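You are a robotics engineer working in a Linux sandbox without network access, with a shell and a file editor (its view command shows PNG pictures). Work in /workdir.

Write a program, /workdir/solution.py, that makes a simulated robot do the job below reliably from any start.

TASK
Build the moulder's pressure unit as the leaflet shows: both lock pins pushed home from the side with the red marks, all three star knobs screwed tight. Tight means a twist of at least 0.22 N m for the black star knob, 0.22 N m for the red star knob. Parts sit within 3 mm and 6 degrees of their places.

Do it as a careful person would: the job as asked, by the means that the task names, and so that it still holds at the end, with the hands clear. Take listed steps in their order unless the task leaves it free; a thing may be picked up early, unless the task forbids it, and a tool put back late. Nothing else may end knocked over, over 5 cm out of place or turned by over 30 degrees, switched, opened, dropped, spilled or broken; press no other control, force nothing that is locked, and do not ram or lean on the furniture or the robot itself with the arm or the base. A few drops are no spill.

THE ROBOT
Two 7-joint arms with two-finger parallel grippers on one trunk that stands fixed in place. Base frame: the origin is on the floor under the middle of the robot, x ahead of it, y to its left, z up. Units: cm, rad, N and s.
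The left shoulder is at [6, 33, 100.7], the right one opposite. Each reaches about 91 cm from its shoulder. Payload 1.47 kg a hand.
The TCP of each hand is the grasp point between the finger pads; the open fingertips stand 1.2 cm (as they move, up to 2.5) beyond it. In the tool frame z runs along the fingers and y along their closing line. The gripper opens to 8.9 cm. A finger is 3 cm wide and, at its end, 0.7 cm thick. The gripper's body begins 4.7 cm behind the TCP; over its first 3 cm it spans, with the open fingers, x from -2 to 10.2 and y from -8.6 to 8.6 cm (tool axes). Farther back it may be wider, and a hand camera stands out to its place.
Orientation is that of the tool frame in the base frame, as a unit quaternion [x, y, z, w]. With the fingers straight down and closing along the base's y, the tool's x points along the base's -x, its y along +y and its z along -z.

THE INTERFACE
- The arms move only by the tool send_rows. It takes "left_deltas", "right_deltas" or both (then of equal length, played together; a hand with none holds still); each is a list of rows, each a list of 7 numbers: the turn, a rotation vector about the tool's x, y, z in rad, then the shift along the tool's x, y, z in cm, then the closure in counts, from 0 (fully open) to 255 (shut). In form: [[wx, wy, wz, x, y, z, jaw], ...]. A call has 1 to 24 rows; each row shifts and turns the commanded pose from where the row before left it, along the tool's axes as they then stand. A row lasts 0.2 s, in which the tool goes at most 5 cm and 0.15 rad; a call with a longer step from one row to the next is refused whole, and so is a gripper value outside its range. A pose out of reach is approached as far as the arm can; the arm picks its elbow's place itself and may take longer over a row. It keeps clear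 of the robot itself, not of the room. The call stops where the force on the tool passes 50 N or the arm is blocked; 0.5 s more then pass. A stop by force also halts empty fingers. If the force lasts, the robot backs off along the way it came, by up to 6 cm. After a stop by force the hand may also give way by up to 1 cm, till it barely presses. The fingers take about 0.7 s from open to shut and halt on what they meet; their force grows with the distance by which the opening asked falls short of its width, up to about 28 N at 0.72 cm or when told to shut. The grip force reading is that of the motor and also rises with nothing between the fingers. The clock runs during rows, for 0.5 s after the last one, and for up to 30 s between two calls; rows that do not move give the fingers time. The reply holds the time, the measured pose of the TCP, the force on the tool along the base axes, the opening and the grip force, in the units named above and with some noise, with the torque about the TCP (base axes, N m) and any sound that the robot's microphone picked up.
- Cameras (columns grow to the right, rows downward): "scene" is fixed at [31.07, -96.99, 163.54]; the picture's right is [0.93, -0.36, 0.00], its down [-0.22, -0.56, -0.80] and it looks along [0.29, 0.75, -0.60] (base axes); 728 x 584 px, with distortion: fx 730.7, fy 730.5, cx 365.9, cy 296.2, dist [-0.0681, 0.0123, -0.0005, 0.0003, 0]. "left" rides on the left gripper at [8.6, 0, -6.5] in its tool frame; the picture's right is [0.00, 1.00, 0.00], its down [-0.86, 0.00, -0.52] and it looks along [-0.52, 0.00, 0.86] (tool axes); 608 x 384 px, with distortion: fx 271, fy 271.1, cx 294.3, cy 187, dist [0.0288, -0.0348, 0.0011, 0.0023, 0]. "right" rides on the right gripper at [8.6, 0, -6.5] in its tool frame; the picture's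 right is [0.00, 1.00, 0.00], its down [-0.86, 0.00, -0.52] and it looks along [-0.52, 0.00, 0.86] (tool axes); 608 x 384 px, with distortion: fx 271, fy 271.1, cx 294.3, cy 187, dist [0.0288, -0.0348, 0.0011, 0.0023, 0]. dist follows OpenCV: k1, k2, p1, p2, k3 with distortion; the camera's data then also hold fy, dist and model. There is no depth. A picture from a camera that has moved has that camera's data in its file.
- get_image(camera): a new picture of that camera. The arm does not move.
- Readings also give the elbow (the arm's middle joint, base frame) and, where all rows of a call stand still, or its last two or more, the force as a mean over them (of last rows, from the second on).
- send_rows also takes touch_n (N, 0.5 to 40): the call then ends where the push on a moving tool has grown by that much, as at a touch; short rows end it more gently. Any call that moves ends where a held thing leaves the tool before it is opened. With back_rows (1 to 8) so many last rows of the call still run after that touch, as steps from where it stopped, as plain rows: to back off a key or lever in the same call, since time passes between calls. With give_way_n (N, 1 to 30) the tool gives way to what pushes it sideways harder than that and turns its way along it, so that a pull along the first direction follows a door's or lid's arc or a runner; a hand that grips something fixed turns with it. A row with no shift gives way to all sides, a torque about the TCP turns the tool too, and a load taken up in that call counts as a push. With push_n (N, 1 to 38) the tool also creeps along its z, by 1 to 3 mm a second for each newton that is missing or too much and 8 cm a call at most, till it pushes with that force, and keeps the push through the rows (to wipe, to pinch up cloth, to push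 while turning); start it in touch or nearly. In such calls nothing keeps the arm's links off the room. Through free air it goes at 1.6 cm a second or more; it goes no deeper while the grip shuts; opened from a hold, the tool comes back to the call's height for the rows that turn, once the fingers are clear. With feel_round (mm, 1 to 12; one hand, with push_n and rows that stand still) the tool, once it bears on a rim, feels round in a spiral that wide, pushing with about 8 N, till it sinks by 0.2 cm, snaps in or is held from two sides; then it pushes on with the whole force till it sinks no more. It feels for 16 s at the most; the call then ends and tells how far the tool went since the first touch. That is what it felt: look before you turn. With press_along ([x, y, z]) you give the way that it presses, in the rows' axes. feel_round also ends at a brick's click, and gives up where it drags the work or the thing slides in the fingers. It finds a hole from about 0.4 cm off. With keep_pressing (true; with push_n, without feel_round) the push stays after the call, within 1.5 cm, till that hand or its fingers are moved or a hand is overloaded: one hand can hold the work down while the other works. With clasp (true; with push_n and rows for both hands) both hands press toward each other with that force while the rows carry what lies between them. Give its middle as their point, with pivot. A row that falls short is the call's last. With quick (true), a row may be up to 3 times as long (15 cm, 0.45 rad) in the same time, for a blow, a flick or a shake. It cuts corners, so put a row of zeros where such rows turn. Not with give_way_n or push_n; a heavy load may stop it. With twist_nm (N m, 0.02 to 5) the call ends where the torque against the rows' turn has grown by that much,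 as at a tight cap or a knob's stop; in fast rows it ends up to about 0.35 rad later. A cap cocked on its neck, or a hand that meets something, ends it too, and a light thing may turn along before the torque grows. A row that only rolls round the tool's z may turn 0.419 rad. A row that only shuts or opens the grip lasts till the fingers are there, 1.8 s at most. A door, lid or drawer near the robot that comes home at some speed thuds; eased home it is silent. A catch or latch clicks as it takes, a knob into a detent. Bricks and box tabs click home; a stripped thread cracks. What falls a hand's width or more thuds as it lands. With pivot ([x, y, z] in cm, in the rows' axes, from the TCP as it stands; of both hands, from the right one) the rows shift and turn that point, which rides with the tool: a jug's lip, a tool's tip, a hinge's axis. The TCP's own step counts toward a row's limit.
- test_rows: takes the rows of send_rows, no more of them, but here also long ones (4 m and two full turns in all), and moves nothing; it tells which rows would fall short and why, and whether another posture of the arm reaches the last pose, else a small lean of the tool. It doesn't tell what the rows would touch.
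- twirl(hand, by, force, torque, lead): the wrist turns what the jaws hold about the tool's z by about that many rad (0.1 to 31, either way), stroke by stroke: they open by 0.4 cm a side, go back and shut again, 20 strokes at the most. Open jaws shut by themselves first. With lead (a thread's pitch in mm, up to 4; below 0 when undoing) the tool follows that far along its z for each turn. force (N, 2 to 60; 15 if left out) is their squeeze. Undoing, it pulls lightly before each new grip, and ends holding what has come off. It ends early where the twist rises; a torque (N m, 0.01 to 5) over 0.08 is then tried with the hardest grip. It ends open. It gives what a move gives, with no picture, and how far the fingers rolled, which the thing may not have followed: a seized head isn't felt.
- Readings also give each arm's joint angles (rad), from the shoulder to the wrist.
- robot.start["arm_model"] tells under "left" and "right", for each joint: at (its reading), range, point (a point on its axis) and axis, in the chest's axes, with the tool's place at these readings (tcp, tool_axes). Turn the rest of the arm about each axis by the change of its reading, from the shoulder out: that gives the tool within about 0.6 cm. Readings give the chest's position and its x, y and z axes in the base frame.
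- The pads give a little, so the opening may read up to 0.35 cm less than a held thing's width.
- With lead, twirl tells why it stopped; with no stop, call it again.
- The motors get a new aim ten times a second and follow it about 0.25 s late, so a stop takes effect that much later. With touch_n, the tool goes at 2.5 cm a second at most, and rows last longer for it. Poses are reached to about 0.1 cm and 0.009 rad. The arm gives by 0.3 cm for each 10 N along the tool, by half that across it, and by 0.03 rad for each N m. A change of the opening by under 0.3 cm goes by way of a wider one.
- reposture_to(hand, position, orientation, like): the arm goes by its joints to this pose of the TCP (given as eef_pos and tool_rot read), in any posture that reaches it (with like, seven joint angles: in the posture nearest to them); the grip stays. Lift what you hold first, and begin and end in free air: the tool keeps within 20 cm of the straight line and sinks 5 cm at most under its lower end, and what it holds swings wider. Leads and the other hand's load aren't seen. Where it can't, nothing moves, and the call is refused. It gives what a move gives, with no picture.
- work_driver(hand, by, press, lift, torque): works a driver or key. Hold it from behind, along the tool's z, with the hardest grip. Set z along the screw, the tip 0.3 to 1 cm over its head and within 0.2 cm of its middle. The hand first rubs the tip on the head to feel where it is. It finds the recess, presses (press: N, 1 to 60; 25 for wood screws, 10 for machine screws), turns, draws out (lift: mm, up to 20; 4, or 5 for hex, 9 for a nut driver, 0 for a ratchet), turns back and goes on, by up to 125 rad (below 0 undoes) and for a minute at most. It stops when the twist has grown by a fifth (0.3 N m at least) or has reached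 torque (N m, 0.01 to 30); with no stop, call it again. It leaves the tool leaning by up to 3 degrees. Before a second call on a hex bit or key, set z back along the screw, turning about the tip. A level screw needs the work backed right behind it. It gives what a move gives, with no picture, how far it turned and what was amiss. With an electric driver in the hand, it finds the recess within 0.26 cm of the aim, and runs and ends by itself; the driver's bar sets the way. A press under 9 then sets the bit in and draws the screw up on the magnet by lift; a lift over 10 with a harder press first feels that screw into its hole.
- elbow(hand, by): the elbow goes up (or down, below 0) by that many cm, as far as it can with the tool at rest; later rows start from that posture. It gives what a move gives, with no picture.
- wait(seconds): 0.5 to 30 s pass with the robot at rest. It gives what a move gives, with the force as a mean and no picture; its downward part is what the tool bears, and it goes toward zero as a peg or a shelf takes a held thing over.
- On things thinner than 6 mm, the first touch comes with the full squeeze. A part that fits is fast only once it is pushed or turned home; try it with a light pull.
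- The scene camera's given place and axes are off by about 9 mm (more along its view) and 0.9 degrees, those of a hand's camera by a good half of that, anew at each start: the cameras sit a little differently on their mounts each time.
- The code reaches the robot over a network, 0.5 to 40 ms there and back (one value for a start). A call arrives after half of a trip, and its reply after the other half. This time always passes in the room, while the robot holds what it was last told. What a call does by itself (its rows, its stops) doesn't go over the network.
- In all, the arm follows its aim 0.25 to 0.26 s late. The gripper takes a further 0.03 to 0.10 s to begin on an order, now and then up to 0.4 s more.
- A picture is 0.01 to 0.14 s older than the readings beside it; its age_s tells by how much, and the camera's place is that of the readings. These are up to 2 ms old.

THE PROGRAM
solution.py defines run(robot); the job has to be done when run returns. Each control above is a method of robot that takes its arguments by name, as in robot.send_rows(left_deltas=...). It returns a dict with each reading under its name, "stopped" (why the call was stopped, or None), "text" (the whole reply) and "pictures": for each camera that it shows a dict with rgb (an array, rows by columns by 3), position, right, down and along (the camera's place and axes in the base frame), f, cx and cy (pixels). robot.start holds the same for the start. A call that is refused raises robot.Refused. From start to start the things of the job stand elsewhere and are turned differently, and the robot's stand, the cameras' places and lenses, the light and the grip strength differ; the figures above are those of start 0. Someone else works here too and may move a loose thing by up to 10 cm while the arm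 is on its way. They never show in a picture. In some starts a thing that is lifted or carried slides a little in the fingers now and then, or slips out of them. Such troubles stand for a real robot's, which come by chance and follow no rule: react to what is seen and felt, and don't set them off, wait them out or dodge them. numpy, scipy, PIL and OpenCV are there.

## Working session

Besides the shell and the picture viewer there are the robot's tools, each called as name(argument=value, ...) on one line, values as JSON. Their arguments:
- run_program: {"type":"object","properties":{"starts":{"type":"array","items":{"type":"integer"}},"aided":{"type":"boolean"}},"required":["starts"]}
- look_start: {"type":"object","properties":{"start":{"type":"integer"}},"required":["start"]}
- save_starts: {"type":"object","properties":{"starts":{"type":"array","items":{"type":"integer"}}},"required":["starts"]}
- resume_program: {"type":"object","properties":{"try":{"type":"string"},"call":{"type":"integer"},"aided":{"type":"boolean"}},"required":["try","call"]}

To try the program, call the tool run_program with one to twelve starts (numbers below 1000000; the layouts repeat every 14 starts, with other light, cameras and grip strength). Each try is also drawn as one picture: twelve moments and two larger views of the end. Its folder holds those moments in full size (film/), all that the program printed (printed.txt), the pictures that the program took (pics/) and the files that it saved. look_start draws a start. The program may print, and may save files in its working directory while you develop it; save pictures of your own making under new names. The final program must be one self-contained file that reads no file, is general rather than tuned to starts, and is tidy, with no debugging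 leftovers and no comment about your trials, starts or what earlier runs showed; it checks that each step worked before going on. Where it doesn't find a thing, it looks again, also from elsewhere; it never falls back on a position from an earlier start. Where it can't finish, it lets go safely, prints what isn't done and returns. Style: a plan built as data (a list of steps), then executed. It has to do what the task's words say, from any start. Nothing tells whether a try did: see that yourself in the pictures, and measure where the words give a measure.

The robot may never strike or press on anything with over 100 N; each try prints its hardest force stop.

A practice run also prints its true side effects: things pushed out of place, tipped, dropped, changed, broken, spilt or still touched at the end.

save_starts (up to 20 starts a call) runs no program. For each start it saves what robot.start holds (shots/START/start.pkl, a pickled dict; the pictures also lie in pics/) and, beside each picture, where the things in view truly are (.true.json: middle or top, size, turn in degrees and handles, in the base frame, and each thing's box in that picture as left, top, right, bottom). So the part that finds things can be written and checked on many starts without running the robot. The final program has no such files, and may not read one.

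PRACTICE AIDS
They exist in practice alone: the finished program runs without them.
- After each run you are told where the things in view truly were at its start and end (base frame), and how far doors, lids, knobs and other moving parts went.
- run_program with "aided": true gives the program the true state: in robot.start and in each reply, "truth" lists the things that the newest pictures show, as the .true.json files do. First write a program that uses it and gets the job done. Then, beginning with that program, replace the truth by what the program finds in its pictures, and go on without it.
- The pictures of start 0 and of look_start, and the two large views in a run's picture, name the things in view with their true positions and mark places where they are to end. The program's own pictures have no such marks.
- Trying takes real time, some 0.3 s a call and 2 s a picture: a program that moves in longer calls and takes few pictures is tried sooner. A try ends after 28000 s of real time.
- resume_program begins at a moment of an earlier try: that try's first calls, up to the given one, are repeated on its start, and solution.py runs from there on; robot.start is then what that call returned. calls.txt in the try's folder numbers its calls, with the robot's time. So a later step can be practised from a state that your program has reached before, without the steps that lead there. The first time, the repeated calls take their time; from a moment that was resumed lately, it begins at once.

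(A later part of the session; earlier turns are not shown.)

```bash
cd /workdir && cat src/e_vision.py src/f_scene.py
```

```text
# ---------------------------------------------------------------- seeing

CAMERA = frame((8.6, 0, -6.46), (-0.516, 0, 0.8565), (-1, 0, 0))

# Bounds of log(red / green), log(blue / green) and log(brightness), with the board scaled to BOARD_RGB.
BOARD_RGB = np.array([73.0, 100.0, 135.0])
COLOURS = {
    "blue": [(-0.36, -0.23), (0.24, 0.34), (4.0, 5.0)],
    "wood": [(0.12, 0.26), (-0.42, -0.2), (4.1, 5.2)],
    "beige": [(-0.01, 0.06), (-0.11, -0.06), (5.0, 5.4)],
    "grey": [(-0.08, 0.0), (0.01, 0.08), (4.4, 4.95)],
    "white": [(-0.05, 0.03), (-0.03, 0.03), (5.2, 6.0)],
    "silver": [(-0.13, -0.01), (0.03, 0.16), (4.75, 5.5)],
    "slate": [(-0.2, 0.0), (0.02, 0.2), (4.1, 5.1)],
    "steel": [(-0.08, 0.05), (-0.04, 0.07), (4.7, 6.0)],
    "black": [(-0.12, 0.08), (-0.06, 0.14), (2.0, 4.45)],
    "green": [(-1.5, -0.35), (-0.8, -0.15), (3.0, 5.2)],
    "red": [(0.5, 2.0), (-0.25, 0.2), (3.4, 5.1)],
    "orange": [(0.38, 0.7), (-1.6, -0.42), (3.9, 5.1)],
    "brass": [(-0.15, 0.38), (-2.0, -0.47), (3.0, 5.4)],
}


class Body:
    """A thing with a pose, in the room or on the body or hand that carries it."""

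    def __init__(self, kind, local, parent=None):
        self.kind, self.local, self.parent = kind, local, parent

    def pose_in(self, view=None):
        return self.local if self.parent is None else self.parent.pose_in(view) @ self.local

    def rides_on(self, other):
        return self is other or isinstance(self.parent, Body) and self.parent.rides_on(other)

    def attach(self, parent):
        place = self.pose_in()
        self.parent, self.local = parent, place if parent is None else inverse(parent.pose_in()) @ place

    def slack(self, degrees, cm, about=None):
        """How far the pose may be off: turns about and shifts along the axes of a frame (else the room's)."""
        place = self.pose_in()
        T = inverse(place) @ (pose(place[:3, 3]) if about is None else about)
        R = T[:3, :3]
        return np.block([[R, np.zeros((3, 3))], [skew(T[:3, 3]) @ R, R]]) * np.r_[np.radians(degrees), cm]


def joined(*slacks):
    return np.linalg.cholesky(sum(slack @ slack.T for slack in slacks) + 1e-12 * np.eye(6))


def passing(shape, T, eye, ways):
    """The rays from eye that come near a shape at pose T."""
    offset = apply(T, shape.middle) - eye
    return np.flatnonzero(offset @ offset - (ways @ offset) ** 2 < (shape.radius + 0.2) ** 2)


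class View:
    """A picture from a hand's camera, with the lens's distortion taken out."""

    def __init__(self, picture, arm):
        self.arm = arm
        axes = Rotation.from_matrix(np.column_stack([picture["right"], picture["down"], picture["along"]])).as_matrix()
        self.tool = pose(picture["position"], axes) @ inverse(CAMERA)
        self.focal = np.array([picture["f"], picture.get("fy", picture["f"])])
        self.centre = np.array([picture["cx"], picture["cy"]])
        self.size = np.array(picture["rgb"].shape[1::-1])
        matrix = np.vstack([np.column_stack([np.diag(self.focal), self.centre]), Z])
        maps = cv2.initUndistortRectifyMap(matrix, np.array(picture.get("dist", np.zeros(5)), float), None, matrix,
                                           tuple(map(int, self.size)), cv2.CV_32FC1)
        smooth = cv2.GaussianBlur(picture["rgb"].astype(np.float32), (0, 0), 0.6)
        self.image = np.maximum(cv2.remap(smooth, *maps, cv2.INTER_LANCZOS4, borderMode=cv2.BORDER_REPLICATE), 0)
        self.fingers = finger_shape(arm.opening)
        self.maps = {}
        coarse = self.image[::4, ::4].reshape(-1, 3)
        bluish = coarse[(coarse[:, 2] > 1.3 * coarse[:, 0]) & (coarse[:, 2] > 1.12 * coarse[:, 1]) & (coarse[:, 2] > 60)]
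        if len(bluish) > 0.08 * len(coarse):
            arm.board_colours.append(np.median(bluish, axis=0))

    @property
    def camera(self):
        return self.arm.camera.pose_in(self)

    def project(self, points, border=0):
        """Pixels and depths of points (n, 3) in the room, and which of them lie in the picture."""
        back = inverse(self.camera)
        seen = back[:3, :3] @ points.T + back[:3, 3:]
        column, row = pixels = seen[:2] / np.maximum(seen[2], 0.1) * self.focal[:, None] + self.centre[:, None]
        inside = (np.minimum(column, row) >= border) & (column <= self.size[0] - 1 - border) & (row <= self.size[1] - 1 - border)
        return pixels.T, seen[2], inside & (seen[2] > 2)

    def likeness(self, colour):
        """For each pixel, from 0 to 1: how well it has the colour."""
        if not self.maps:
            gain = BOARD_RGB / np.median(self.arm.board_colours or [BOARD_RGB], axis=0)
            red, green, blue = cv2.split(np.log(self.image * gain.astype(np.float32) + 8))
            self.maps[None] = red - green, blue - green, (red + green + blue) / 3
        if colour not in self.maps:
            self.maps[colour] = np.exp(-sum(((np.clip(value, *bounds) - value) / soft) ** 2 for value, bounds, soft
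                                            in zip(self.maps[None], COLOURS[colour], (0.04, 0.04, 0.15))))
        return self.maps[colour]

    def meet(self, targets, bodies, own=None):
        """Where the ray to each target (1) first meets the fingers or the bodies, or infinity."""
        eye = self.camera[:3, 3]
        first, ways = np.full(len(targets), np.inf), unit(targets - eye)
        things = [(self.fingers, self.tool, 0.1)] + [(b.kind.shape, b.pose_in(self), -0.03 if b is own else 0.06) for b in bodies]
        for shape, T, grow in things:
            near = passing(shape, T, eye, ways)
            if len(near):
                back = inverse(T)
                first[near] = np.minimum(first[near], shape.entry(apply(back, eye), apply(back, targets[near]), grow).min(0))
        return first

    def depths(self, bodies):
        """For every fourth pixel: the depth of the fingers or the bodies."""
        grid = np.stack(np.meshgrid(*[np.arange(1.5, n + 1.5, 4) for n in self.size]), -1)
        flat = (grid.reshape(-1, 2) - self.centre) / self.focal
        return self.meet(apply(self.camera, np.column_stack([flat, np.ones(len(flat))])), bodies).reshape(grid.shape[:2])

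    def edges(self, body, bodies):
        """The body's edges that show: points in the room, pixels, normals in the picture, trust, and the
        change of each edge's place (pixels along its normal) with a shift of its point."""
        T, camera = body.pose_in(self), self.camera
        points, ways, trust = body.kind.shape.edges_from(apply(inverse(T), camera[:3, 3]))
        points, ways = apply(T, points), ways @ T[:3, :3].T
        pixels, depth, keep = self.project(points, 5)
        keep[keep] = self.meet(points[keep], {body, *bodies}, body) > 1
        pixels, depth = pixels[keep], depth[keep]
        flow = (camera[:3, :2] * self.focal - camera[:3, 2:3] * (pixels - self.centre)[:, None]) / depth[:, None, None]
        normals = unit(np.einsum("ni,nij->nj", ways[keep], flow))[:, ::-1] * [-1, 1]
        return points[keep], pixels, normals, trust[keep], np.einsum("nij,nj->ni", flow, normals)

    def contrast(self, pixels, normals, reach):
        """The strength of edges across each normal, every half pixel out to reach on both sides."""
        steps = np.arange(-reach - 1, reach + 1.1, 0.5)
        line = pixels[:, None] + steps[:, None] * normals[:, None]
        along = (normals[:, ::-1] * [1, -1])[:, None]
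        colours = sum(cv2.remap(self.image, (line + k * along).astype(np.float32), None, cv2.INTER_CUBIC,
                                borderMode=cv2.BORDER_REPLICATE) for k in (-1, 0, 1)) / 3
        return np.linalg.norm(colours[:, 2:] - colours[:, :-2], axis=-1)


def nearest_edges(contrast, reach):
    """Offset (pixels) and strength of the likeliest edge in each row of contrast."""
    steps = np.arange(-reach, reach + 0.1, 0.5)
    before, here, after = contrast[:, :-2], contrast[:, 1:-1], contrast[:, 2:]
    merit = (here >= after) * (here > before) * np.sqrt(here) * np.exp(-(steps / reach) ** 2)
    pick = np.arange(len(merit)), merit.argmax(1)
    offsets = steps[pick[1]] + 0.25 * (before[pick] - after[pick]) / np.minimum(before[pick] - 2 * here[pick] + after[pick], -1e-6)
    found = merit.max(1) > 0
    return np.where(found, offsets, reach), here[pick] * found


def best_jump(J, trust, contrast, reach, state):
    """The step, tried at random, that brings the most edges onto contrast."""
    merit = ndimage.gaussian_filter1d(contrast / (contrast + 20), 1.0, axis=1)
    merit -= merit.mean(1, keepdims=True)
    merit[:, [0, -1]] = 0
    spread = np.linalg.cholesky(np.linalg.inv(np.eye(len(state)) + 8 * J.T @ J / (len(J) * reach ** 2)))
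    random, best = np.random.default_rng(0), np.zeros(len(state))
    for size in (1.0, 0.7, 0.4, 0.2):
        trials = best + size * random.normal(size=(300, len(state))) @ spread.T
        trials[0] = best
        columns = np.clip(np.rint(2 * (trials @ J.T + reach) + 1).astype(int), 0, merit.shape[1] - 1)
        best = trials[np.argmax(merit[np.arange(len(J)), columns] @ trust - 0.5 * ((trials + state) ** 2).sum(1))]
    return best


def fit(views, seen, slacks, bodies=(), jumps=(), reaches=(3, 2, 1.5, 1.5)):
    """Move the bodies (or cameras) in slacks till the edges of the seen bodies lie on those in the views."""
    expected, state = [body.local for body in slacks], np.zeros(6 * len(slacks))
    for stage, reach in enumerate((*jumps, *reaches)):
        rows, trusts, contrasts = [], [], []
        for view, body in itertools.product(views, seen):
            points, pixels, normals, trust, gradient = view.edges(body, bodies)
            if len(points) < 5:
                continue
            J = np.zeros((len(points), len(state)))
            for k, (free, slack) in enumerate(slacks.items()):
                sign = body.rides_on(free) - (free is view.arm.camera)
                if sign:
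                    T = free.pose_in(view)
                    local = gradient @ T[:3, :3]
                    J[:, 6 * k:6 * k + 6] = sign * np.hstack([np.cross(apply(inverse(T), points), local), local]) @ slack
            rows.append(J)
            trusts.append(trust)
            contrasts.append(view.contrast(pixels, normals, reach))
        if not rows:
            return
        J, trust, contrast = np.vstack(rows), np.concatenate(trusts), np.vstack(contrasts)
        if stage < len(jumps):
            state += best_jump(J, trust, contrast, reach, state)
        else:
            offsets, strength = nearest_edges(contrast, reach)
            weights = trust ** 2 * np.clip((strength - 3) / 15, 0, 1) / (1 + (offsets / (0.6 * reach)) ** 2) ** 2
            state += np.linalg.solve(J.T @ (J * weights[:, None]) + np.eye(len(state)), J.T @ (weights * offsets) - state)
        for k, (free, slack) in enumerate(slacks.items()):
            free.local = expected[k] @ nudge(slack @ state[6 * k:6 * k + 6])


def edge_support(views, seen, bodies):
    """The share of the seen bodies' edges that the views confirm, and how many edges they show."""
    confirmed = shown = 0.0
    for view, body in itertools.product(views, seen):
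        _, pixels, normals, trust, _ = view.edges(body, bodies)
        if len(trust) >= 5:
            offsets, strength = nearest_edges(view.contrast(pixels, normals, 2), 2)
            confirmed += trust ** 2 @ (np.clip(strength / 12, 0, 1) * np.exp(-offsets ** 2))
            shown += trust @ trust
    return confirmed / max(shown, 8), shown


def spread_out(points, count):
    """So many of the points, each as far as can be from those before it."""
    picked, apart = [], np.linalg.norm(points - points.mean(0), axis=1)
    for _ in range(count):
        picked.append(points[apart.argmax()])
        distance = np.linalg.norm(points - picked[-1], axis=1)
        apart = distance if len(picked) == 1 else np.minimum(apart, distance)
    return np.array(picked)


class Probes:
    """Points in a thing that show its colours from above, and points round it that do not."""

    def __init__(self, shape, up):
        random = np.random.default_rng(0)
        above = frame(shape.middle, up, up[[1, 2, 0]] * [1, -1, 1] + 0.01)
        eyes = apply(above, [[24, 0, 60], [-24, 0, 60], [0, 24, 60], [0, -24, 60]])
        margin = 0.3 + 0.025 * shape.radius
        colours, self.groups = np.array(shape.colours), []
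        for colour in dict.fromkeys(c for c in shape.colours if c):
            pick = random.choice(np.flatnonzero(colours == colour), 800)
            points = shape.centres[pick] + np.maximum(shape.halves[pick] - 0.6 * margin, 0.05) * random.uniform(-1, 1, (800, 3))
            points = points[shape.distance(points) < -0.6 * np.minimum(margin, shape.halves[pick].min(1))]
            for eye in eyes:
                points = points[colours[shape.entry(eye, points).argmin(0)] == colour]
            if len(points) > 20:
                self.groups.append((colour, spread_out(points, 12 if self.groups else 32), 1.0 if self.groups else 2.0))
        points = shape.middle + ((shape.high - shape.low) / 2 + 1.6 * margin) * random.uniform(-1, 1, (4000, 3))
        points = points[shape.distance(points) < 1.6 * margin]
        self.around = spread_out(points[~shape.hides(shape.middle + 900 * up, points - 20 * up, margin)], 32)

    def rate(self, sights, poses, most=32):
        """How well the colours agree with the thing lying at each of the poses, up to 1."""
        def share(colour, points, **options):
            return sights.share(colour, apply_each(poses, points[:most]), **options)

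        inside = np.average([share(colour, points) for colour, points, _ in self.groups], 0, [weight for *_, weight in self.groups])
        return inside * (1 - 0.8 * share(self.groups[0][0], self.around, on_known=1))


class Sights:
    """Views, with what the known bodies hide in them."""

    def __init__(self, views, bodies):
        self.views, self.depths = views, [view.depths(bodies) for view in views]

    def share(self, colour, points, on_known=0.5):
        """For each row of points (n, m, 3): their mean likeness to the colour (None: to known ground), as far as
        they show. The colour counts less where a known body may be its cause."""
        flat = points.reshape(-1, 3)
        agree, count = np.zeros((2, len(flat)))
        for view, limit in zip(self.views, self.depths):
            pixels, depth, inside = view.project(flat)
            column, row = (pixels[inside] + 0.5).astype(int).T
            known = limit[row // 4, column // 4]
            shown = depth[inside] < np.minimum(known, 45)
            if colour:
                agree[inside] += shown * view.likeness(colour)[row, column] * np.where(known < 45, on_known, 1)
            else:
                agree[inside] += shown * np.maximum(known < 45, (view.likeness("blue") + view.likeness("wood"))[row, column])
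            count[inside] += shown
        agree, count = agree.reshape(points.shape[:2]), count.reshape(points.shape[:2])
        return (agree / np.maximum(count, 1)).sum(1) / np.maximum((count > 0).sum(1), 0.7 * points.shape[1])

# ---------------------------------------------------------------- the things on the table

TABLE_AREA = np.array([[48.0, 100.0], [-52.0, 72.0]])
LIKELY, SURE = 0.3, 0.55

# How far a part may be from its seat: turns (degrees) about and shifts (cm) along its own axes.
PLAY = {BED: ([0, 0, 0.3], [0.1, 0.1, 0.05]), PLATE: ([0, 0, 0.4], [0.06, 0.15, 0.02]), BAR: ([0, 0, 0.2], [0.05, 0.05, 0.02]),
        UPRIGHT: ([0.2, 0.2, 0.5], [0.03, 0.03, 0]), PIN: ([0, 0, 0], [0.02, 0.02, 0.15]), GUIDE: ([0, 0, 0.2], [0.03, 0.03, 0])}


class Scene:
    """Where everything is believed to be."""

    def __init__(self):
        self.board = None
        self.bodies = []

    def one(self, kind):
        return self.board if kind is BOARD else next(body for body in self.bodies if body.kind is kind)

    def loose(self, kind):
        return [body for body in self.bodies if body.kind is kind and body.parent is None]

    def locate(self, seat):
        """A seat's pose, and the way into it, in the room."""
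        host = self.one(seat.host).pose_in()
        return host @ seat.home, host[:3, :3] @ seat.way

    def distance(self, points, skip=None):
        """How far points are from the table and what is on it; exact up to a few centimetres."""
        flat = points.reshape(-1, 3)
        nearest = flat[:, 2] - TABLE_TOP
        low = np.flatnonzero(nearest < 19)
        for body in filter(None, [self.board, *self.bodies]):
            if body is not skip and not isinstance(body.parent, Arm):
                shape, local = body.kind.shape, apply(inverse(body.pose_in()), flat[low])
                near = ((local > shape.low - 4) & (local < shape.high + 4)).all(1)
                nearest[low[near]] = np.minimum(nearest[low[near]], shape.distance(local[near]))
        return nearest.reshape(points.shape[:-1])

    def behind_board(self, points):
        """How deep points are in the space where the leaflet leans."""
        x, y, z = np.moveaxis(points if self.board is None else apply(inverse(self.board.local), points), -1, 0)
        return np.zeros_like(x) if self.board is None else np.maximum(0, np.minimum(y - 17.5 - 0.47 * (z + 1), 28 - np.abs(x)))

    def ground(self, spots, bodies=()):
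        """The height of the table, the board or the bodies at each spot (x, y)."""
        points = np.column_stack([spots, np.full(len(spots), TABLE_TOP)])
        if self.board is None:
            return np.full(len(spots), BOARD_TOP)
        on_board = (np.abs(apply(inverse(self.board.local), points)[:, :2]) < BOARD.shape.high[:2]).all(1)
        heights = np.where(on_board, BOARD_TOP, TABLE_TOP)
        for body in bodies:
            T, shape = body.pose_in(), body.kind.shape
            eye = T[:3, 3] + 1000 * Z
            near, back = passing(shape, T, eye, unit(points - eye)), inverse(T)
            if len(near):
                entry = shape.entry(apply(back, eye), apply(back, points[near])).min(0)
                heights[near] = np.maximum(heights[near], eye[2] + entry * (TABLE_TOP - eye[2]))
        return heights

    def resting_slack(self, body, cm=0.4, degrees=6.0):
        """Slack for a thing at rest; it may lean where the ground under it is not level."""
        under = self.ground(apply(body.local, body.kind.skin)[:, :2], [b for b in self.bodies if b is not body])
        uneven = np.ptp(under) > 0.3
        about = pose(apply(body.local, body.kind.shape.middle))
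        return body.slack([5.0 if uneven else 0.7] * 2 + [degrees], [cm, cm, 0.5 if uneven else 0.06], about)

    def guesses(self, kind, rest, probes, sights, area):
        """Spot by spot, the poses of a kind lying in one way that agree best with the colours in the views."""
        shape, laid, period = kind.shape, kind.lying(rest), rest[2]
        narrow, ring = shape.halves[0, :2].min(), np.array([heading(72 * k) for k in range(5)])
        step = float(np.clip(0.25 * narrow, 0.3, 1.0))
        spots = np.stack(np.meshgrid(*[np.arange(*limits, step) for limits in area]), -1).reshape(-1, 2)
        heights = self.ground(spots, [body for body in self.bodies if body.kind in (BED, PLATE)])
        nearby = np.max([self.ground(spots + 0.3 * shape.radius * way[:2]) for way in ring], 0)
        places = np.vstack([np.column_stack([spots, heights]), np.column_stack([spots, nearby])[nearby > heights]])
        anchor = apply(laid, shape.centres[0])
        rating = sights.share(kind.colour, places[:, None] + anchor + 0.6 * narrow * ring)
        places, rating = places[rating > 0.3], rating[rating > 0.3]
        wide = np.linalg.norm((apply(laid, kind.skin) - anchor)[:, :2], axis=1).max()
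        merit = 0.15 + sights.share(None, places[:, None] + anchor + (wide + 0.8) * ring).clip(0, 0.35)
        order = np.argsort(-rating * merit)[:1200]
        yaws = np.linspace(0, period, int(np.ceil(np.radians(period) * shape.radius / (1.7 * step))), endpoint=False)
        poses, merit = np.tile([turn(Z, yaw) @ laid for yaw in yaws], (len(order), 1, 1)), np.repeat(merit[order], len(yaws))
        poses[:, :3, 3] += np.repeat(places[order], len(yaws), axis=0)
        for most, keep in ((2, 8000), (8, 2000), (32, 2000)):
            rating = probes.rate(sights, poses, most)
            order = np.argsort(-rating * merit)[:keep]
            poses, rating, merit = poses[order], rating[order], merit[order]
        while len(poses) and rating[0] > 0.25:
            here = np.linalg.norm((poses - poses[0])[:, :2] @ np.r_[shape.centres[0], 1], axis=1) < max(narrow + 0.8, 0.6 * wide)
            rivals, starts = poses[here & (rating > (0.7 if wide < 4 else 0.9) * rating[0])], []
            while len(rivals) and len(starts) < 12:
                starts.append(rivals[0])
                rivals = rivals[wide * np.linalg.norm((rivals - rivals[0])[:, :3, :3], axis=1).max(1) > 0.8]
            yield starts
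            poses, rating = poses[~here], rating[~here]

    def best_of(self, kind, starts, probes, sights):
        """The body that fits the views best from any of these poses, and its rating."""
        rivals = [Body(kind, T @ turn(Z, spin)) for T in starts for spin in kind.spins]
        views = closest_views(sights.views, apply(starts[0], kind.shape.middle))
        for most, jump, reaches, keep in ((2, 5 + int(kind.shape.radius), (3,), 3), (4, 4, (3, 2, 1.5, 1.5), 1)):
            ratings = {}
            for body in rivals:
                fit(views[:most], [body], {body: self.resting_slack(body)}, self.bodies, (jump,), reaches)
                ratings[body] = edge_support(views[:most], [body], self.bodies)[0] * np.sqrt(probes.rate(sights, body.local[None])[0])
            rivals = sorted(rivals, key=ratings.get, reverse=True)[:keep]
        return rivals[0], ratings[rivals[0]]

    def search(self, kind, views, area=TABLE_AREA, expected=()):
        """The likeliest thing of a kind in the views, other than the known bodies, and its rating. The expected
        poses are tried first."""
        sights, best = Sights(views, self.bodies), (None, 0.0)

        def leads():
            for T in expected:
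                yield [T], Probes(kind.shape, T[2, :3]), 0.1
            for rest in kind.rests:
                probes = Probes(kind.shape, rest[0][2, :3])
                for starts in itertools.islice(self.guesses(kind, rest, probes, sights, area), 3):
                    yield starts, probes, 0.0

        for starts, probes, bonus in leads():
            body, rating = self.best_of(kind, starts, probes, sights)
            if rating + bonus > best[1] and not any(overlap(body, other) for other in self.bodies):
                best = body, rating + bonus
            if best[1] > SURE:
                break
        return best

    def find_board(self, views):
        spots = np.stack(np.meshgrid(*[np.arange(*limits, 0.5) for limits in TABLE_AREA], [BOARD_TOP]), -1)[:, :, 0]
        blue = ndimage.binary_opening(Sights(views, ()).share("blue", spots.reshape(-1, 1, 3)).reshape(spots.shape[:2]) > 0.5, iterations=2)
        if blue.sum() < 2000:
            raise Trouble("the board is not in sight")
        centre, size, yaw = cv2.minAreaRect(spots[blue][:, :2].astype(np.float32))
        yaw = (yaw + 90 * (size[0] < size[1])) % 180 - 180
        self.board = Body(BOARD, shift(*centre, BOARD_TOP) @ turn(Z, yaw))
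        fit(views, [self.board], {self.board: self.board.slack([0, 0, 2], [1, 1, 0])}, self.bodies, (12,), (5, 3, 2, 2))

    def find_pad(self, views):
        """Roughly where the bed's pad is, by its colour alone."""
        probes, sights = Probes(PAD.shape, Z), Sights(views, ())
        leads = [starts[0] for starts in itertools.islice(self.guesses(PAD, PAD.rests[0], probes, sights, TABLE_AREA), 3)]
        if not leads:
            raise Trouble("the bed is not in sight")
        return Body(PAD, leads[probes.rate(sights, np.array(leads)).argmax()])

    def calibrate(self, views, pad):
        """Find how the cameras sit on the hands, and the bed, from views of the bed."""
        views = [view for view in views if np.linalg.norm(view.camera[:3, 3] - pad.local[:3, 3]) < 42]

        def mounts():
            return {view.arm.camera: view.arm.camera.slack([0.7] * 3, [0.6] * 3) for view in views}

        fit(views, [pad], {**mounts(), pad: pad.slack([0, 0, 3], [1, 1, 0])}, reaches=(20, 14, 8, 5, 3))
        beds = pad.local @ PAD.alike
        bed = Body(BED, beds[Probes(BED.shape, Z).rate(Sights(views, ()), beds).argmax()])
        fit(views, [bed], {**mounts(), bed: bed.slack([0, 0, 3], [1, 1, 0.02])}, reaches=(3, 2, 1.5, 1.5, 1.5))
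        if min(edge_support([view for view in views if view.arm.camera is camera], [bed], ())[0] for camera in mounts()) < 0.45:
            raise Trouble("the views of the bed do not agree")
        return bed

    def add_parts(self, views):
        for kind in PARTS:
            for number in range(kind.count):
                body, rating = self.search(kind, views, expected=[self.board.local @ T for T in kind.holders[number:number + 1]])
                if rating > LIKELY:
                    self.bodies.append(body)

    def unit(self):
        return [body for body in self.bodies if body.rides_on(self.one(BED))]

    def track_unit(self, view, cm=0.3, degrees=1.0):
        """Fit the bed and the parts on it to a view; returns how well the view bears them out."""
        bed, members = self.one(BED), self.unit()
        fit([view], members, {bed: bed.slack([0, 0, degrees], [cm, cm, 0.02])}, self.bodies, (int(20 * cm), 4), (2,))
        slacks = {body: body.slack(*PLAY[body.kind], body.pose_in()) for body in members if body.kind in PLAY}
        fit([view], members, slacks, self.bodies, reaches=(2, 1.5, 1.5))
        return edge_support([view], members, self.bodies)[0]

    def track(self, view, part, about, trials):
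        """Fit a part to a view, from each of some (start, degrees, cm, handicap) with that slack about a frame;
        returns how well the view bears out the best of them."""
        found = []
        for (start, degrees, cm, handicap), spin in itertools.product(trials, part.kind.spins):
            part.local = start @ turn(Z, spin)
            slack = joined(part.slack(degrees, cm, about), part.slack([0, 0, 8 * part.kind.round], [0, 0, 0], part.pose_in()))
            fit([view], [part], {part: slack}, self.bodies, (int(3 + 30 * max(cm)), 4), (3, 2, 1.5, 1.5))
            support = edge_support([view], [part], self.bodies)[0]
            found.append((support - handicap, support, part.local))
        _, support, part.local = max(found, key=lambda trial: trial[0])
        return support

    def track_held(self, view, part):
        """Fit a part in the hand, where it was or where it may have slid."""
        trials = [(part.local, [1.0, 1.5, 1.0], [0.15, 0.06, 0.15], 0), (part.local, [5, 7, 2], [0.6, 0.1, 0.6], 0.06)]
        return self.track(view, part, view.arm.tool @ shift(z=2), trials)

    def track_placed(self, view, part):
        """Fit a part that has been let go, where it should be or nearby."""
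        trials = [(part.local, [1, 1, 1], [0.1, 0.1, 0.1], 0), (part.local, [5, 5, 3], [0.5, 0.5, 0.5], 0.08)]
        return self.track(view, part, pose(apply(part.pose_in(), part.kind.shape.middle)), trials)


def overlap(a, b):
    """Whether two bodies are deep in each other."""
    return b.kind.shape.distance(apply(inverse(b.pose_in()) @ a.pose_in(), np.vstack([a.kind.skin, a.kind.shape.centres]))).min() < -0.23


def closest_views(views, point):
    showing = [view for view in views if view.project(point[None], 10)[2][0] and view.meet(point[None], ())[0] > 1]
    return sorted(showing, key=lambda view: np.linalg.norm(view.camera[:3, 3] - point))
```

```bash
cd /workdir && cat src/g_planner.py
```

```text
# ---------------------------------------------------------------- choosing grips and paths

RELEASE_GAP, STAND_OFF = 1.0, 6.0
HANDY, LEAST_ROOM = 4.0, 0.35
STROKE = 5.2


@dataclass
class Grips:
    """Ways to hold a part across one width: tool poses in the part's frame, and what speaks against each.
    The fingers come to the part opened by gap."""
    width: float
    poses: np.ndarray
    costs: np.ndarray
    gap: float = 1.8


def grips(width, closing, centres, depths, alongs=(0,), rolls=(0,), spins=(0,), cost=0.0):
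    """All leans of the fingers round some points of a part; deep, centred and square grips cost least."""
    poses, costs = [], []
    for spin, centre, roll, tilt, depth, along in itertools.product(spins, centres, rolls, range(-180, 180, 10), depths, alongs):
        lean = turn(Z, spin) @ frame(centre, -Z, closing) @ turn(X, roll) @ turn(Y, tilt)
        poses.append(lean @ shift(along, 0, depth - tip_reach(width)))
        costs.append(cost + 0.5 * (1 - depth / depths[0]) + 0.4 * along ** 2 + abs(roll) / 15 + 0.1 * np.hypot(*centre[:2]))
    return Grips(width, np.array(poses), np.array(costs))


def bar_grips():
    """The bar lies at the edge of reach, so the fingers may be rolled round it and bite with their corners."""
    poses, costs = [], []
    for x, roll, tilt, bite in itertools.product((0, -2, 2, -4, 4), range(-21, 22, 3), range(-50, 51, 10), (1.4, 1.0, 0.8, 0.6, 0.45)):
        sink = (bite - 0.5 + 1.65 * abs(np.sin(np.radians(roll)))) / np.cos(np.radians(roll)) - 1.5 * abs(np.sin(np.radians(tilt)))
        lean = frame((x, 0, 0.5), -Z, Y) @ turn(X, roll) @ shift(np.clip(tilt / 25, -1, 1), 0, sink) @ turn(Y, tilt)
        poses.append(lean @ shift(z=-tip_reach(3.3)))
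        costs.append(0.8 / bite - 0.6 + abs(roll) / 30 + 0.04 * x ** 2)
    return Grips(3.3, np.array(poses), np.array(costs), 1.1)


@functools.cache
def grips_for(kind):
    aside = (0, -0.7, 0.7, -1.1, 1.1)
    if kind is UPRIGHT:
        return [grips(width, closing, [(0, 0, 6.0)], (1.3, 0.6), aside[:3]) for width, closing in ((1.8, X), (2.6, Y))]
    if kind is PIN:
        return [grips(1.4, Y, [(0, 0, 0.6)], (0.9, 0.6, 0.35), aside)]
    if kind is GUIDE:
        return [grips(1.6, X, [(0, y, 1.6) for y in (0, -2, 2, -3, 3, -4, 4)], (1.2, 0.7, 0.3), rolls=(0, -10, 10))]
    if kind is PLATE:
        return [grips(2.37, Y, [(0, 0, 3.0)], (0.9, 0.5, 0.2), aside[:3], spins=range(0, 180, 15))]
    if kind is SLEEVE:
        return [grips(1.8, Y, [(0, 0, 1.5)], (1.0, 0.6, 0.3), aside)]
    if kind is BAR:
        return [bar_grips()]
    if kind is WASHER:
        return [grips(2.6, Y, [(0, 0, 0.25)], (0.6, 0.35, 0.15, 0.03), aside)]
    return [grips(4.15, Y, [(0, 0, 2.0)], (1.2, 0.7, 0.4), (0, -0.5, 0.5)),
            grips(2.0, Y, [(0, 0, 0.6)], (0.7, 0.4), aside[1:], cost=0.5)]


@functools.cache
def pushes():
    """Tool poses, in a pin's frame, in which the shut fingers touch its head from behind."""
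    fingers, head = finger_shape(0.1), PIN.skin[PIN.skin[:, 2] < PIN_HEAD]
    poses, costs = [], []
    for tilt, depth in itertools.product((*range(-150, -80, 10), *range(90, 160, 10)), (0.6, 0.3, 0.0, -0.4)):
        T = shift(x=-np.sign(tilt) * depth, z=-10) @ frame((0, 0, 0), -Z, Y) @ turn(Y, tilt) @ shift(z=-tip_reach(0))
        back = inverse(T)
        entry = min(fingers.entry(apply(back, point), apply(back, point - Z)[None]).min() for point in head)
        if np.isfinite(entry):
            poses.append(shift(z=entry) @ T)
            costs.append(0.4 * (0.6 - depth) + (abs(tilt) - 90) / 60)
    return Grips(0.1, np.array(poses), np.array(costs))


@functools.cache
def hand_points(opening, corners_only=False):
    """Points on the hand, and the room that each should keep; the more, the farther from the fingertips."""
    shapes = (finger_shape(opening), 0.6), (housing_shape(), 1.5)
    signs = np.array([[1, 1, 1], [1, -1, 1], [-1, 1, 1], [-1, -1, 1]])
    points = np.vstack([(s.centres[~s.round, None] + s.halves[~s.round, None] * signs).reshape(-1, 3) if corners_only
                        else s.skin(spacing) for s, spacing in shapes])
    return points, np.interp(-points[:, 2], [-1, 0, 4.7, 12, 24], [0.45, 0.5, 0.9, 1.3, 3.0])


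def backed(tool, distance):
    return tool @ shift(z=-distance)


def cheapest(rough, exact, most=60):
    """The cost and result of the best choice; exact(index) gives both, and a cost no lower than the rough one."""
    best = np.inf, None
    for index in np.argsort(rough)[:most]:
        if rough[index] >= best[0]:
            break
        best = min(best, exact(index), key=lambda choice: choice[0])
    return best


@dataclass
class Carry:
    """How an arm takes a part (grip: the tool in the part's frame) and how its tool stands when the part is home."""
    cost: float
    arm: Arm
    part: Body
    grips: Grips
    grip: np.ndarray
    goal: np.ndarray


class Planner:
    def __init__(self, scene):
        self.scene = scene

    def room(self, tools, opening, skip=None, load=None, extra=0.0):
        """The least room round the hand and its load at the tool poses, as a share of what they should keep."""
        points, wanted = hand_points(round(opening, 1))
        if load is not None:
            points = np.vstack([points, apply(load.local, load.kind.skin)])
            wanted = np.pad(wanted, (0, len(load.kind.skin)), constant_values=0.1)
        return (self.scene.distance(apply_each(np.reshape(tools, (-1, 4, 4)), points), skip) / (wanted + extra)).min()

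    def awkwardness(self, arm, tools, width, gap):
        """What speaks against each tool pose: its lean, the arm's stretch, and things near the hand."""
        flat = tools.reshape(-1, 4, 4)
        lift, roll = np.degrees(np.arcsin(flat[:, 2, :2].clip(-1, 1))).T
        spare = arm.spare_reach(flat)
        wrist = angle_between(np.cross(Z, flat[:, :3, 1]), (flat[:, :3, 3] - arm.shoulder) * [1, 1, 0])
        costs = ((lift - 20) / 35) ** 2 + (roll / 25) ** 2 + (np.maximum(4 - spare, 0) / 4) ** 2 + (wrist / 160) ** 4
        possible = np.flatnonzero((flat[:, 2, 2] < -0.3) & (spare > 0.5) & (np.abs(roll) < 40))
        points, wanted = hand_points(round(width + gap, 1), True)
        points = apply_each(flat[possible], points + (tip_reach(width) - tip_reach(width + gap)) * Z)
        room = (self.scene.distance(points) / wanted).min(1)
        result = np.full(len(flat), np.inf)
        result[possible] = costs[possible] + np.where(room < LEAST_ROOM, np.inf, np.maximum(0, 1 - room))
        result[possible] += 0.15 * self.scene.behind_board(points).max(1)
        return result.reshape(tools.shape[:-2])

    def best_pose(self, arm, tools, rough, width, gap, path, part=None):
        """The cost and index of the best tool pose that the arm reaches, and can come to or leave along a path of
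        shifts with the fingers at width, and along its z with the fingers opened by gap."""
        def exact(index):
            tool = tools[index]
            holding = [moved(tool, offset) for offset in (np.zeros(3), *path)]
            leaving = [backed(tool, share * STAND_OFF) for share in (0, 0.25, 0.6, 1)]
            room = self.room(leaving, width + gap)
            works = room > LEAST_ROOM and self.room(holding, width, part) > 0 and arm.solve([tool, holding[-1], leaving[-1]])[1].all()
            return rough[index] + 0.6 * max(0, 0.9 - room) if works else np.inf, index

        return cheapest(rough, exact, 6)

    def seat_poses(self, seat):
        """The poses in which a part is let go at a seat, and shifts back from there along its way."""
        home, way = self.scene.locate(seat)
        return moved(home, -seat.short * way) @ seat.kind.alike, [-share * (seat.depth + 1 - seat.short) * way for share in (0.5, 1)]

    def carry(self, arms, part, seat):
        """The best way to bring a part to a seat in one grip, or None."""
        (homes, path), lift, found = self.seat_poses(seat), [2 * Z], []
        for arm, choices in itertools.product(arms, grips_for(part.kind)):
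            picks, places = part.pose_in() @ part.kind.alike @ choices.poses[:, None], homes @ choices.poses[:, None]
            pick_costs = self.awkwardness(arm, picks, choices.width, choices.gap)
            usable = np.isfinite(pick_costs).any(1)
            place_costs = np.full(places.shape[:2], np.inf)
            place_costs[usable] = self.awkwardness(arm, places[usable], choices.width, RELEASE_GAP)

            def exact(g):
                place_cost, j = self.best_pose(arm, places[g], place_costs[g], choices.width, RELEASE_GAP, path)
                if j is not None:
                    pick_cost, i = self.best_pose(arm, picks[g], pick_costs[g], choices.width, choices.gap, lift, part)
                    if i is not None:
                        cost = choices.costs[g] + pick_cost + place_cost
                        return cost, Carry(cost, arm, part, choices, part.kind.alike[i] @ choices.poses[g], places[g, j])
                return np.inf, None

            found.append(cheapest(choices.costs + pick_costs.min(1) + place_costs.min(1), exact))
        return min(found, key=lambda choice: choice[0])[1]

    def goal(self, arm, seat):
        """The best tool pose in which the part in the hand is at a seat, or None."""
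        homes, path = self.seat_poses(seat)
        tools = homes @ inverse(arm.held.local)
        rough = self.awkwardness(arm, tools, arm.held_width, RELEASE_GAP)
        index = self.best_pose(arm, tools, rough, arm.held_width, RELEASE_GAP, path)[1]
        return None if index is None else tools[index]

    def push(self, arms, pin, seat):
        """The best way to push a pin home with shut fingers, or None."""
        (home, way), choices, found = self.scene.locate(seat), pushes(), []
        path = [-back * way for back in (1.5, seat.short + 1.5)]
        tools = (home @ PIN.alike @ choices.poses[:, None]).reshape(-1, 4, 4)
        self.scene.bodies.remove(pin)
        for arm in arms:
            rough = self.awkwardness(arm, tools, choices.width, 0) + np.repeat(choices.costs, len(PIN.alike))
            for _ in range(8):
                cost, index = self.best_pose(arm, tools, rough, choices.width, 0, path)
                if index is not None:
                    found.append(Carry(cost, arm, pin, choices, inverse(home) @ tools[index], tools[index]))
                    break
                rough[np.argsort(rough)[:6]] = np.inf
        self.scene.bodies.append(pin)
        return min(found, key=lambda carry: carry.cost, default=None)

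    def over_knob(self, arms, centre):
        """The arm and tool pose, as upright as can be, from which a knob's star can be turned far."""
        for tilt in range(0, 19, 3):
            tools = [backed(leaning(centre, arm.bearing(centre), tilt), tip_reach(4.15) - 1.0) for arm in arms]
            spare = [arm.spare_reach(np.array([tool, backed(tool, STAND_OFF)])).min() for arm, tool in zip(arms, tools)]
            if max(spare) > 0.7:
                return arms[np.argmax(spare)], tools[np.argmax(spare)] @ turn(Z, -np.degrees(STROKE / 2))
        raise Trouble("the knob is out of reach")

    def free_spots(self, part, arms):
        """A few spots on the board, in its frame, with room for the part and a hand."""
        board, shape = self.scene.board.local, part.kind.shape
        spots = np.stack(np.meshgrid(np.arange(-36, 37, 2.0), np.arange(-12, 13, 2.0), [0]), -1).reshape(-1, 3)
        things = np.vstack([apply(body.pose_in(), body.kind.skin) for body in self.scene.bodies if body is not part])
        things = np.vstack([apply(inverse(board), things), BOARD.shape.centres[1:]])
        free = np.linalg.norm(spots[:, None, :2] - things[:, :2], axis=-1).min(1)
        free = np.minimum(free, (BOARD.shape.high - np.abs(spots))[:, :2].min(1)) - (shape.high - shape.low).max() / 2
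        places = apply(board, spots)
        stretch = np.abs([np.linalg.norm((places - arm.shoulder)[:, :2], axis=1) - 62 for arm in arms])
        costs = 3 * np.maximum(0, 4 - free) + 0.3 * stretch.min(0) + 0.2 * stretch.max(0) + 0.1 * np.linalg.norm(places - part.pose_in()[:3, 3], axis=1)
        picked = []
        for index in np.argsort(costs):
            if free[index] > 0.5 and len(picked) < 3 and all(np.linalg.norm(spots[index] - spot) > 8 for spot in picked):
                picked.append(spots[index])
        return picked

    def stopovers(self, arms, part):
        """Seats on the board to which the part can be carried, with the carries; the handiest rests first."""
        for rest, spot in itertools.product(part.kind.rests, self.free_spots(part, arms)):
            stops = [Seat(part.kind, BOARD, shift(*spot) @ turn(Z, yaw) @ part.kind.lying(rest), 0) for yaw in range(0, rest[2], 45)]
            legs = [(stop, carry) for stop in stops if (carry := self.carry(arms, part, stop))]
            yield from sorted(legs, key=lambda leg: leg[1].cost)

    def next_leg(self, arms, parts, seat):
        """The seat to which one of the parts goes next, its own or a stopover, and the carry; or None."""
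        direct = min(filter(None, (self.carry(arms, part, seat) for part in parts)), key=lambda carry: carry.cost, default=None)
        if direct and direct.cost < HANDY or seat.kind is BAR:
            return direct and (seat, direct)
        part = direct.part if direct else parts[0]
        lay, legs = part.local, [(direct.cost - 1.5, (seat, direct))] if direct else []
        for stop, carry in itertools.islice(self.stopovers(arms, part), 16):
            part.local = self.scene.board.local @ stop.home
            onward = self.carry(arms, part, seat)
            part.local = lay
            legs.append((onward.cost if onward else np.inf, (stop, carry)))
            if legs[-1][0] < HANDY - 1:
                break
        return min(legs, key=lambda leg: leg[0])[1] if legs else None

    def raised(self, arm, tool, rise, like=None):
        """A reachable pose so far above the tool, drawn back as far as is needed; and its joint angles."""
        inward = unit((arm.shoulder - tool[:3, 3]) * [1, 1, 0])
        tools = np.array([moved(tool, rise * Z + back * inward) for back in np.linspace(0, 0.8 * rise, 7)])
        joints, reached = arm.solve(tools, like)
        depth = self.scene.behind_board(apply_each(tools, hand_points(FULL_OPENING, True)[0])).max(1)
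        index = np.argmin(np.where(reached, depth + 0.01 * np.arange(7), np.inf))
        return (tools[index], joints[index]) if reached.any() else None

    def route(self, arm, target):
        """A pose to rise to, and a pose with its joint angles to swing to from there, above the target."""
        rises = (0, 3, 6, 10, 14, 19)
        starts = [self.raised(arm, arm.aim, rise, arm.joints) for rise in rises]
        ends = [self.raised(arm, target, rise) for rise in rises]
        floor = BOARD_TOP + (3.0 if arm.held else 7.0)
        for a, b in sorted(itertools.product(range(len(rises)), repeat=2), key=sum):
            if starts[a] and ends[b]:
                path = arm.forward(np.linspace(starts[a][1], ends[b][1], 30))[0]
                low = apply_each(path, hand_points(round(arm.opening, 1), True)[0])[..., 2].min()
                if low > floor and all(self.room(part, arm.opening, load=arm.held, extra=1.8) > 1 for part in (path[[0, -1]], path)):
                    return starts[a][0], *ends[b]
        raise Trouble(f"the {arm.side} arm has no free path")

    def viewpoints(self, arm, point):
        """Tool poses from which the camera sees a point from different sides."""
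        found = []
        for bearing, tilt in ((0, 12), (-65, 35), (65, 35), (0, 52), (-35, 48), (35, 48)):
            lean = leaning((0, 0, 0), arm.bearing(point) + bearing, tilt)
            camera = lean @ CAMERA
            tools = np.array([moved(lean, point - distance * camera[:3, 2] - camera[:3, 3]) for distance in (27, 29, 32)])
            found += [tool for tool in tools[arm.solve(tools)[1]] if self.room(tool, FULL_OPENING, extra=2.0) > 1][:1]
        return found
```

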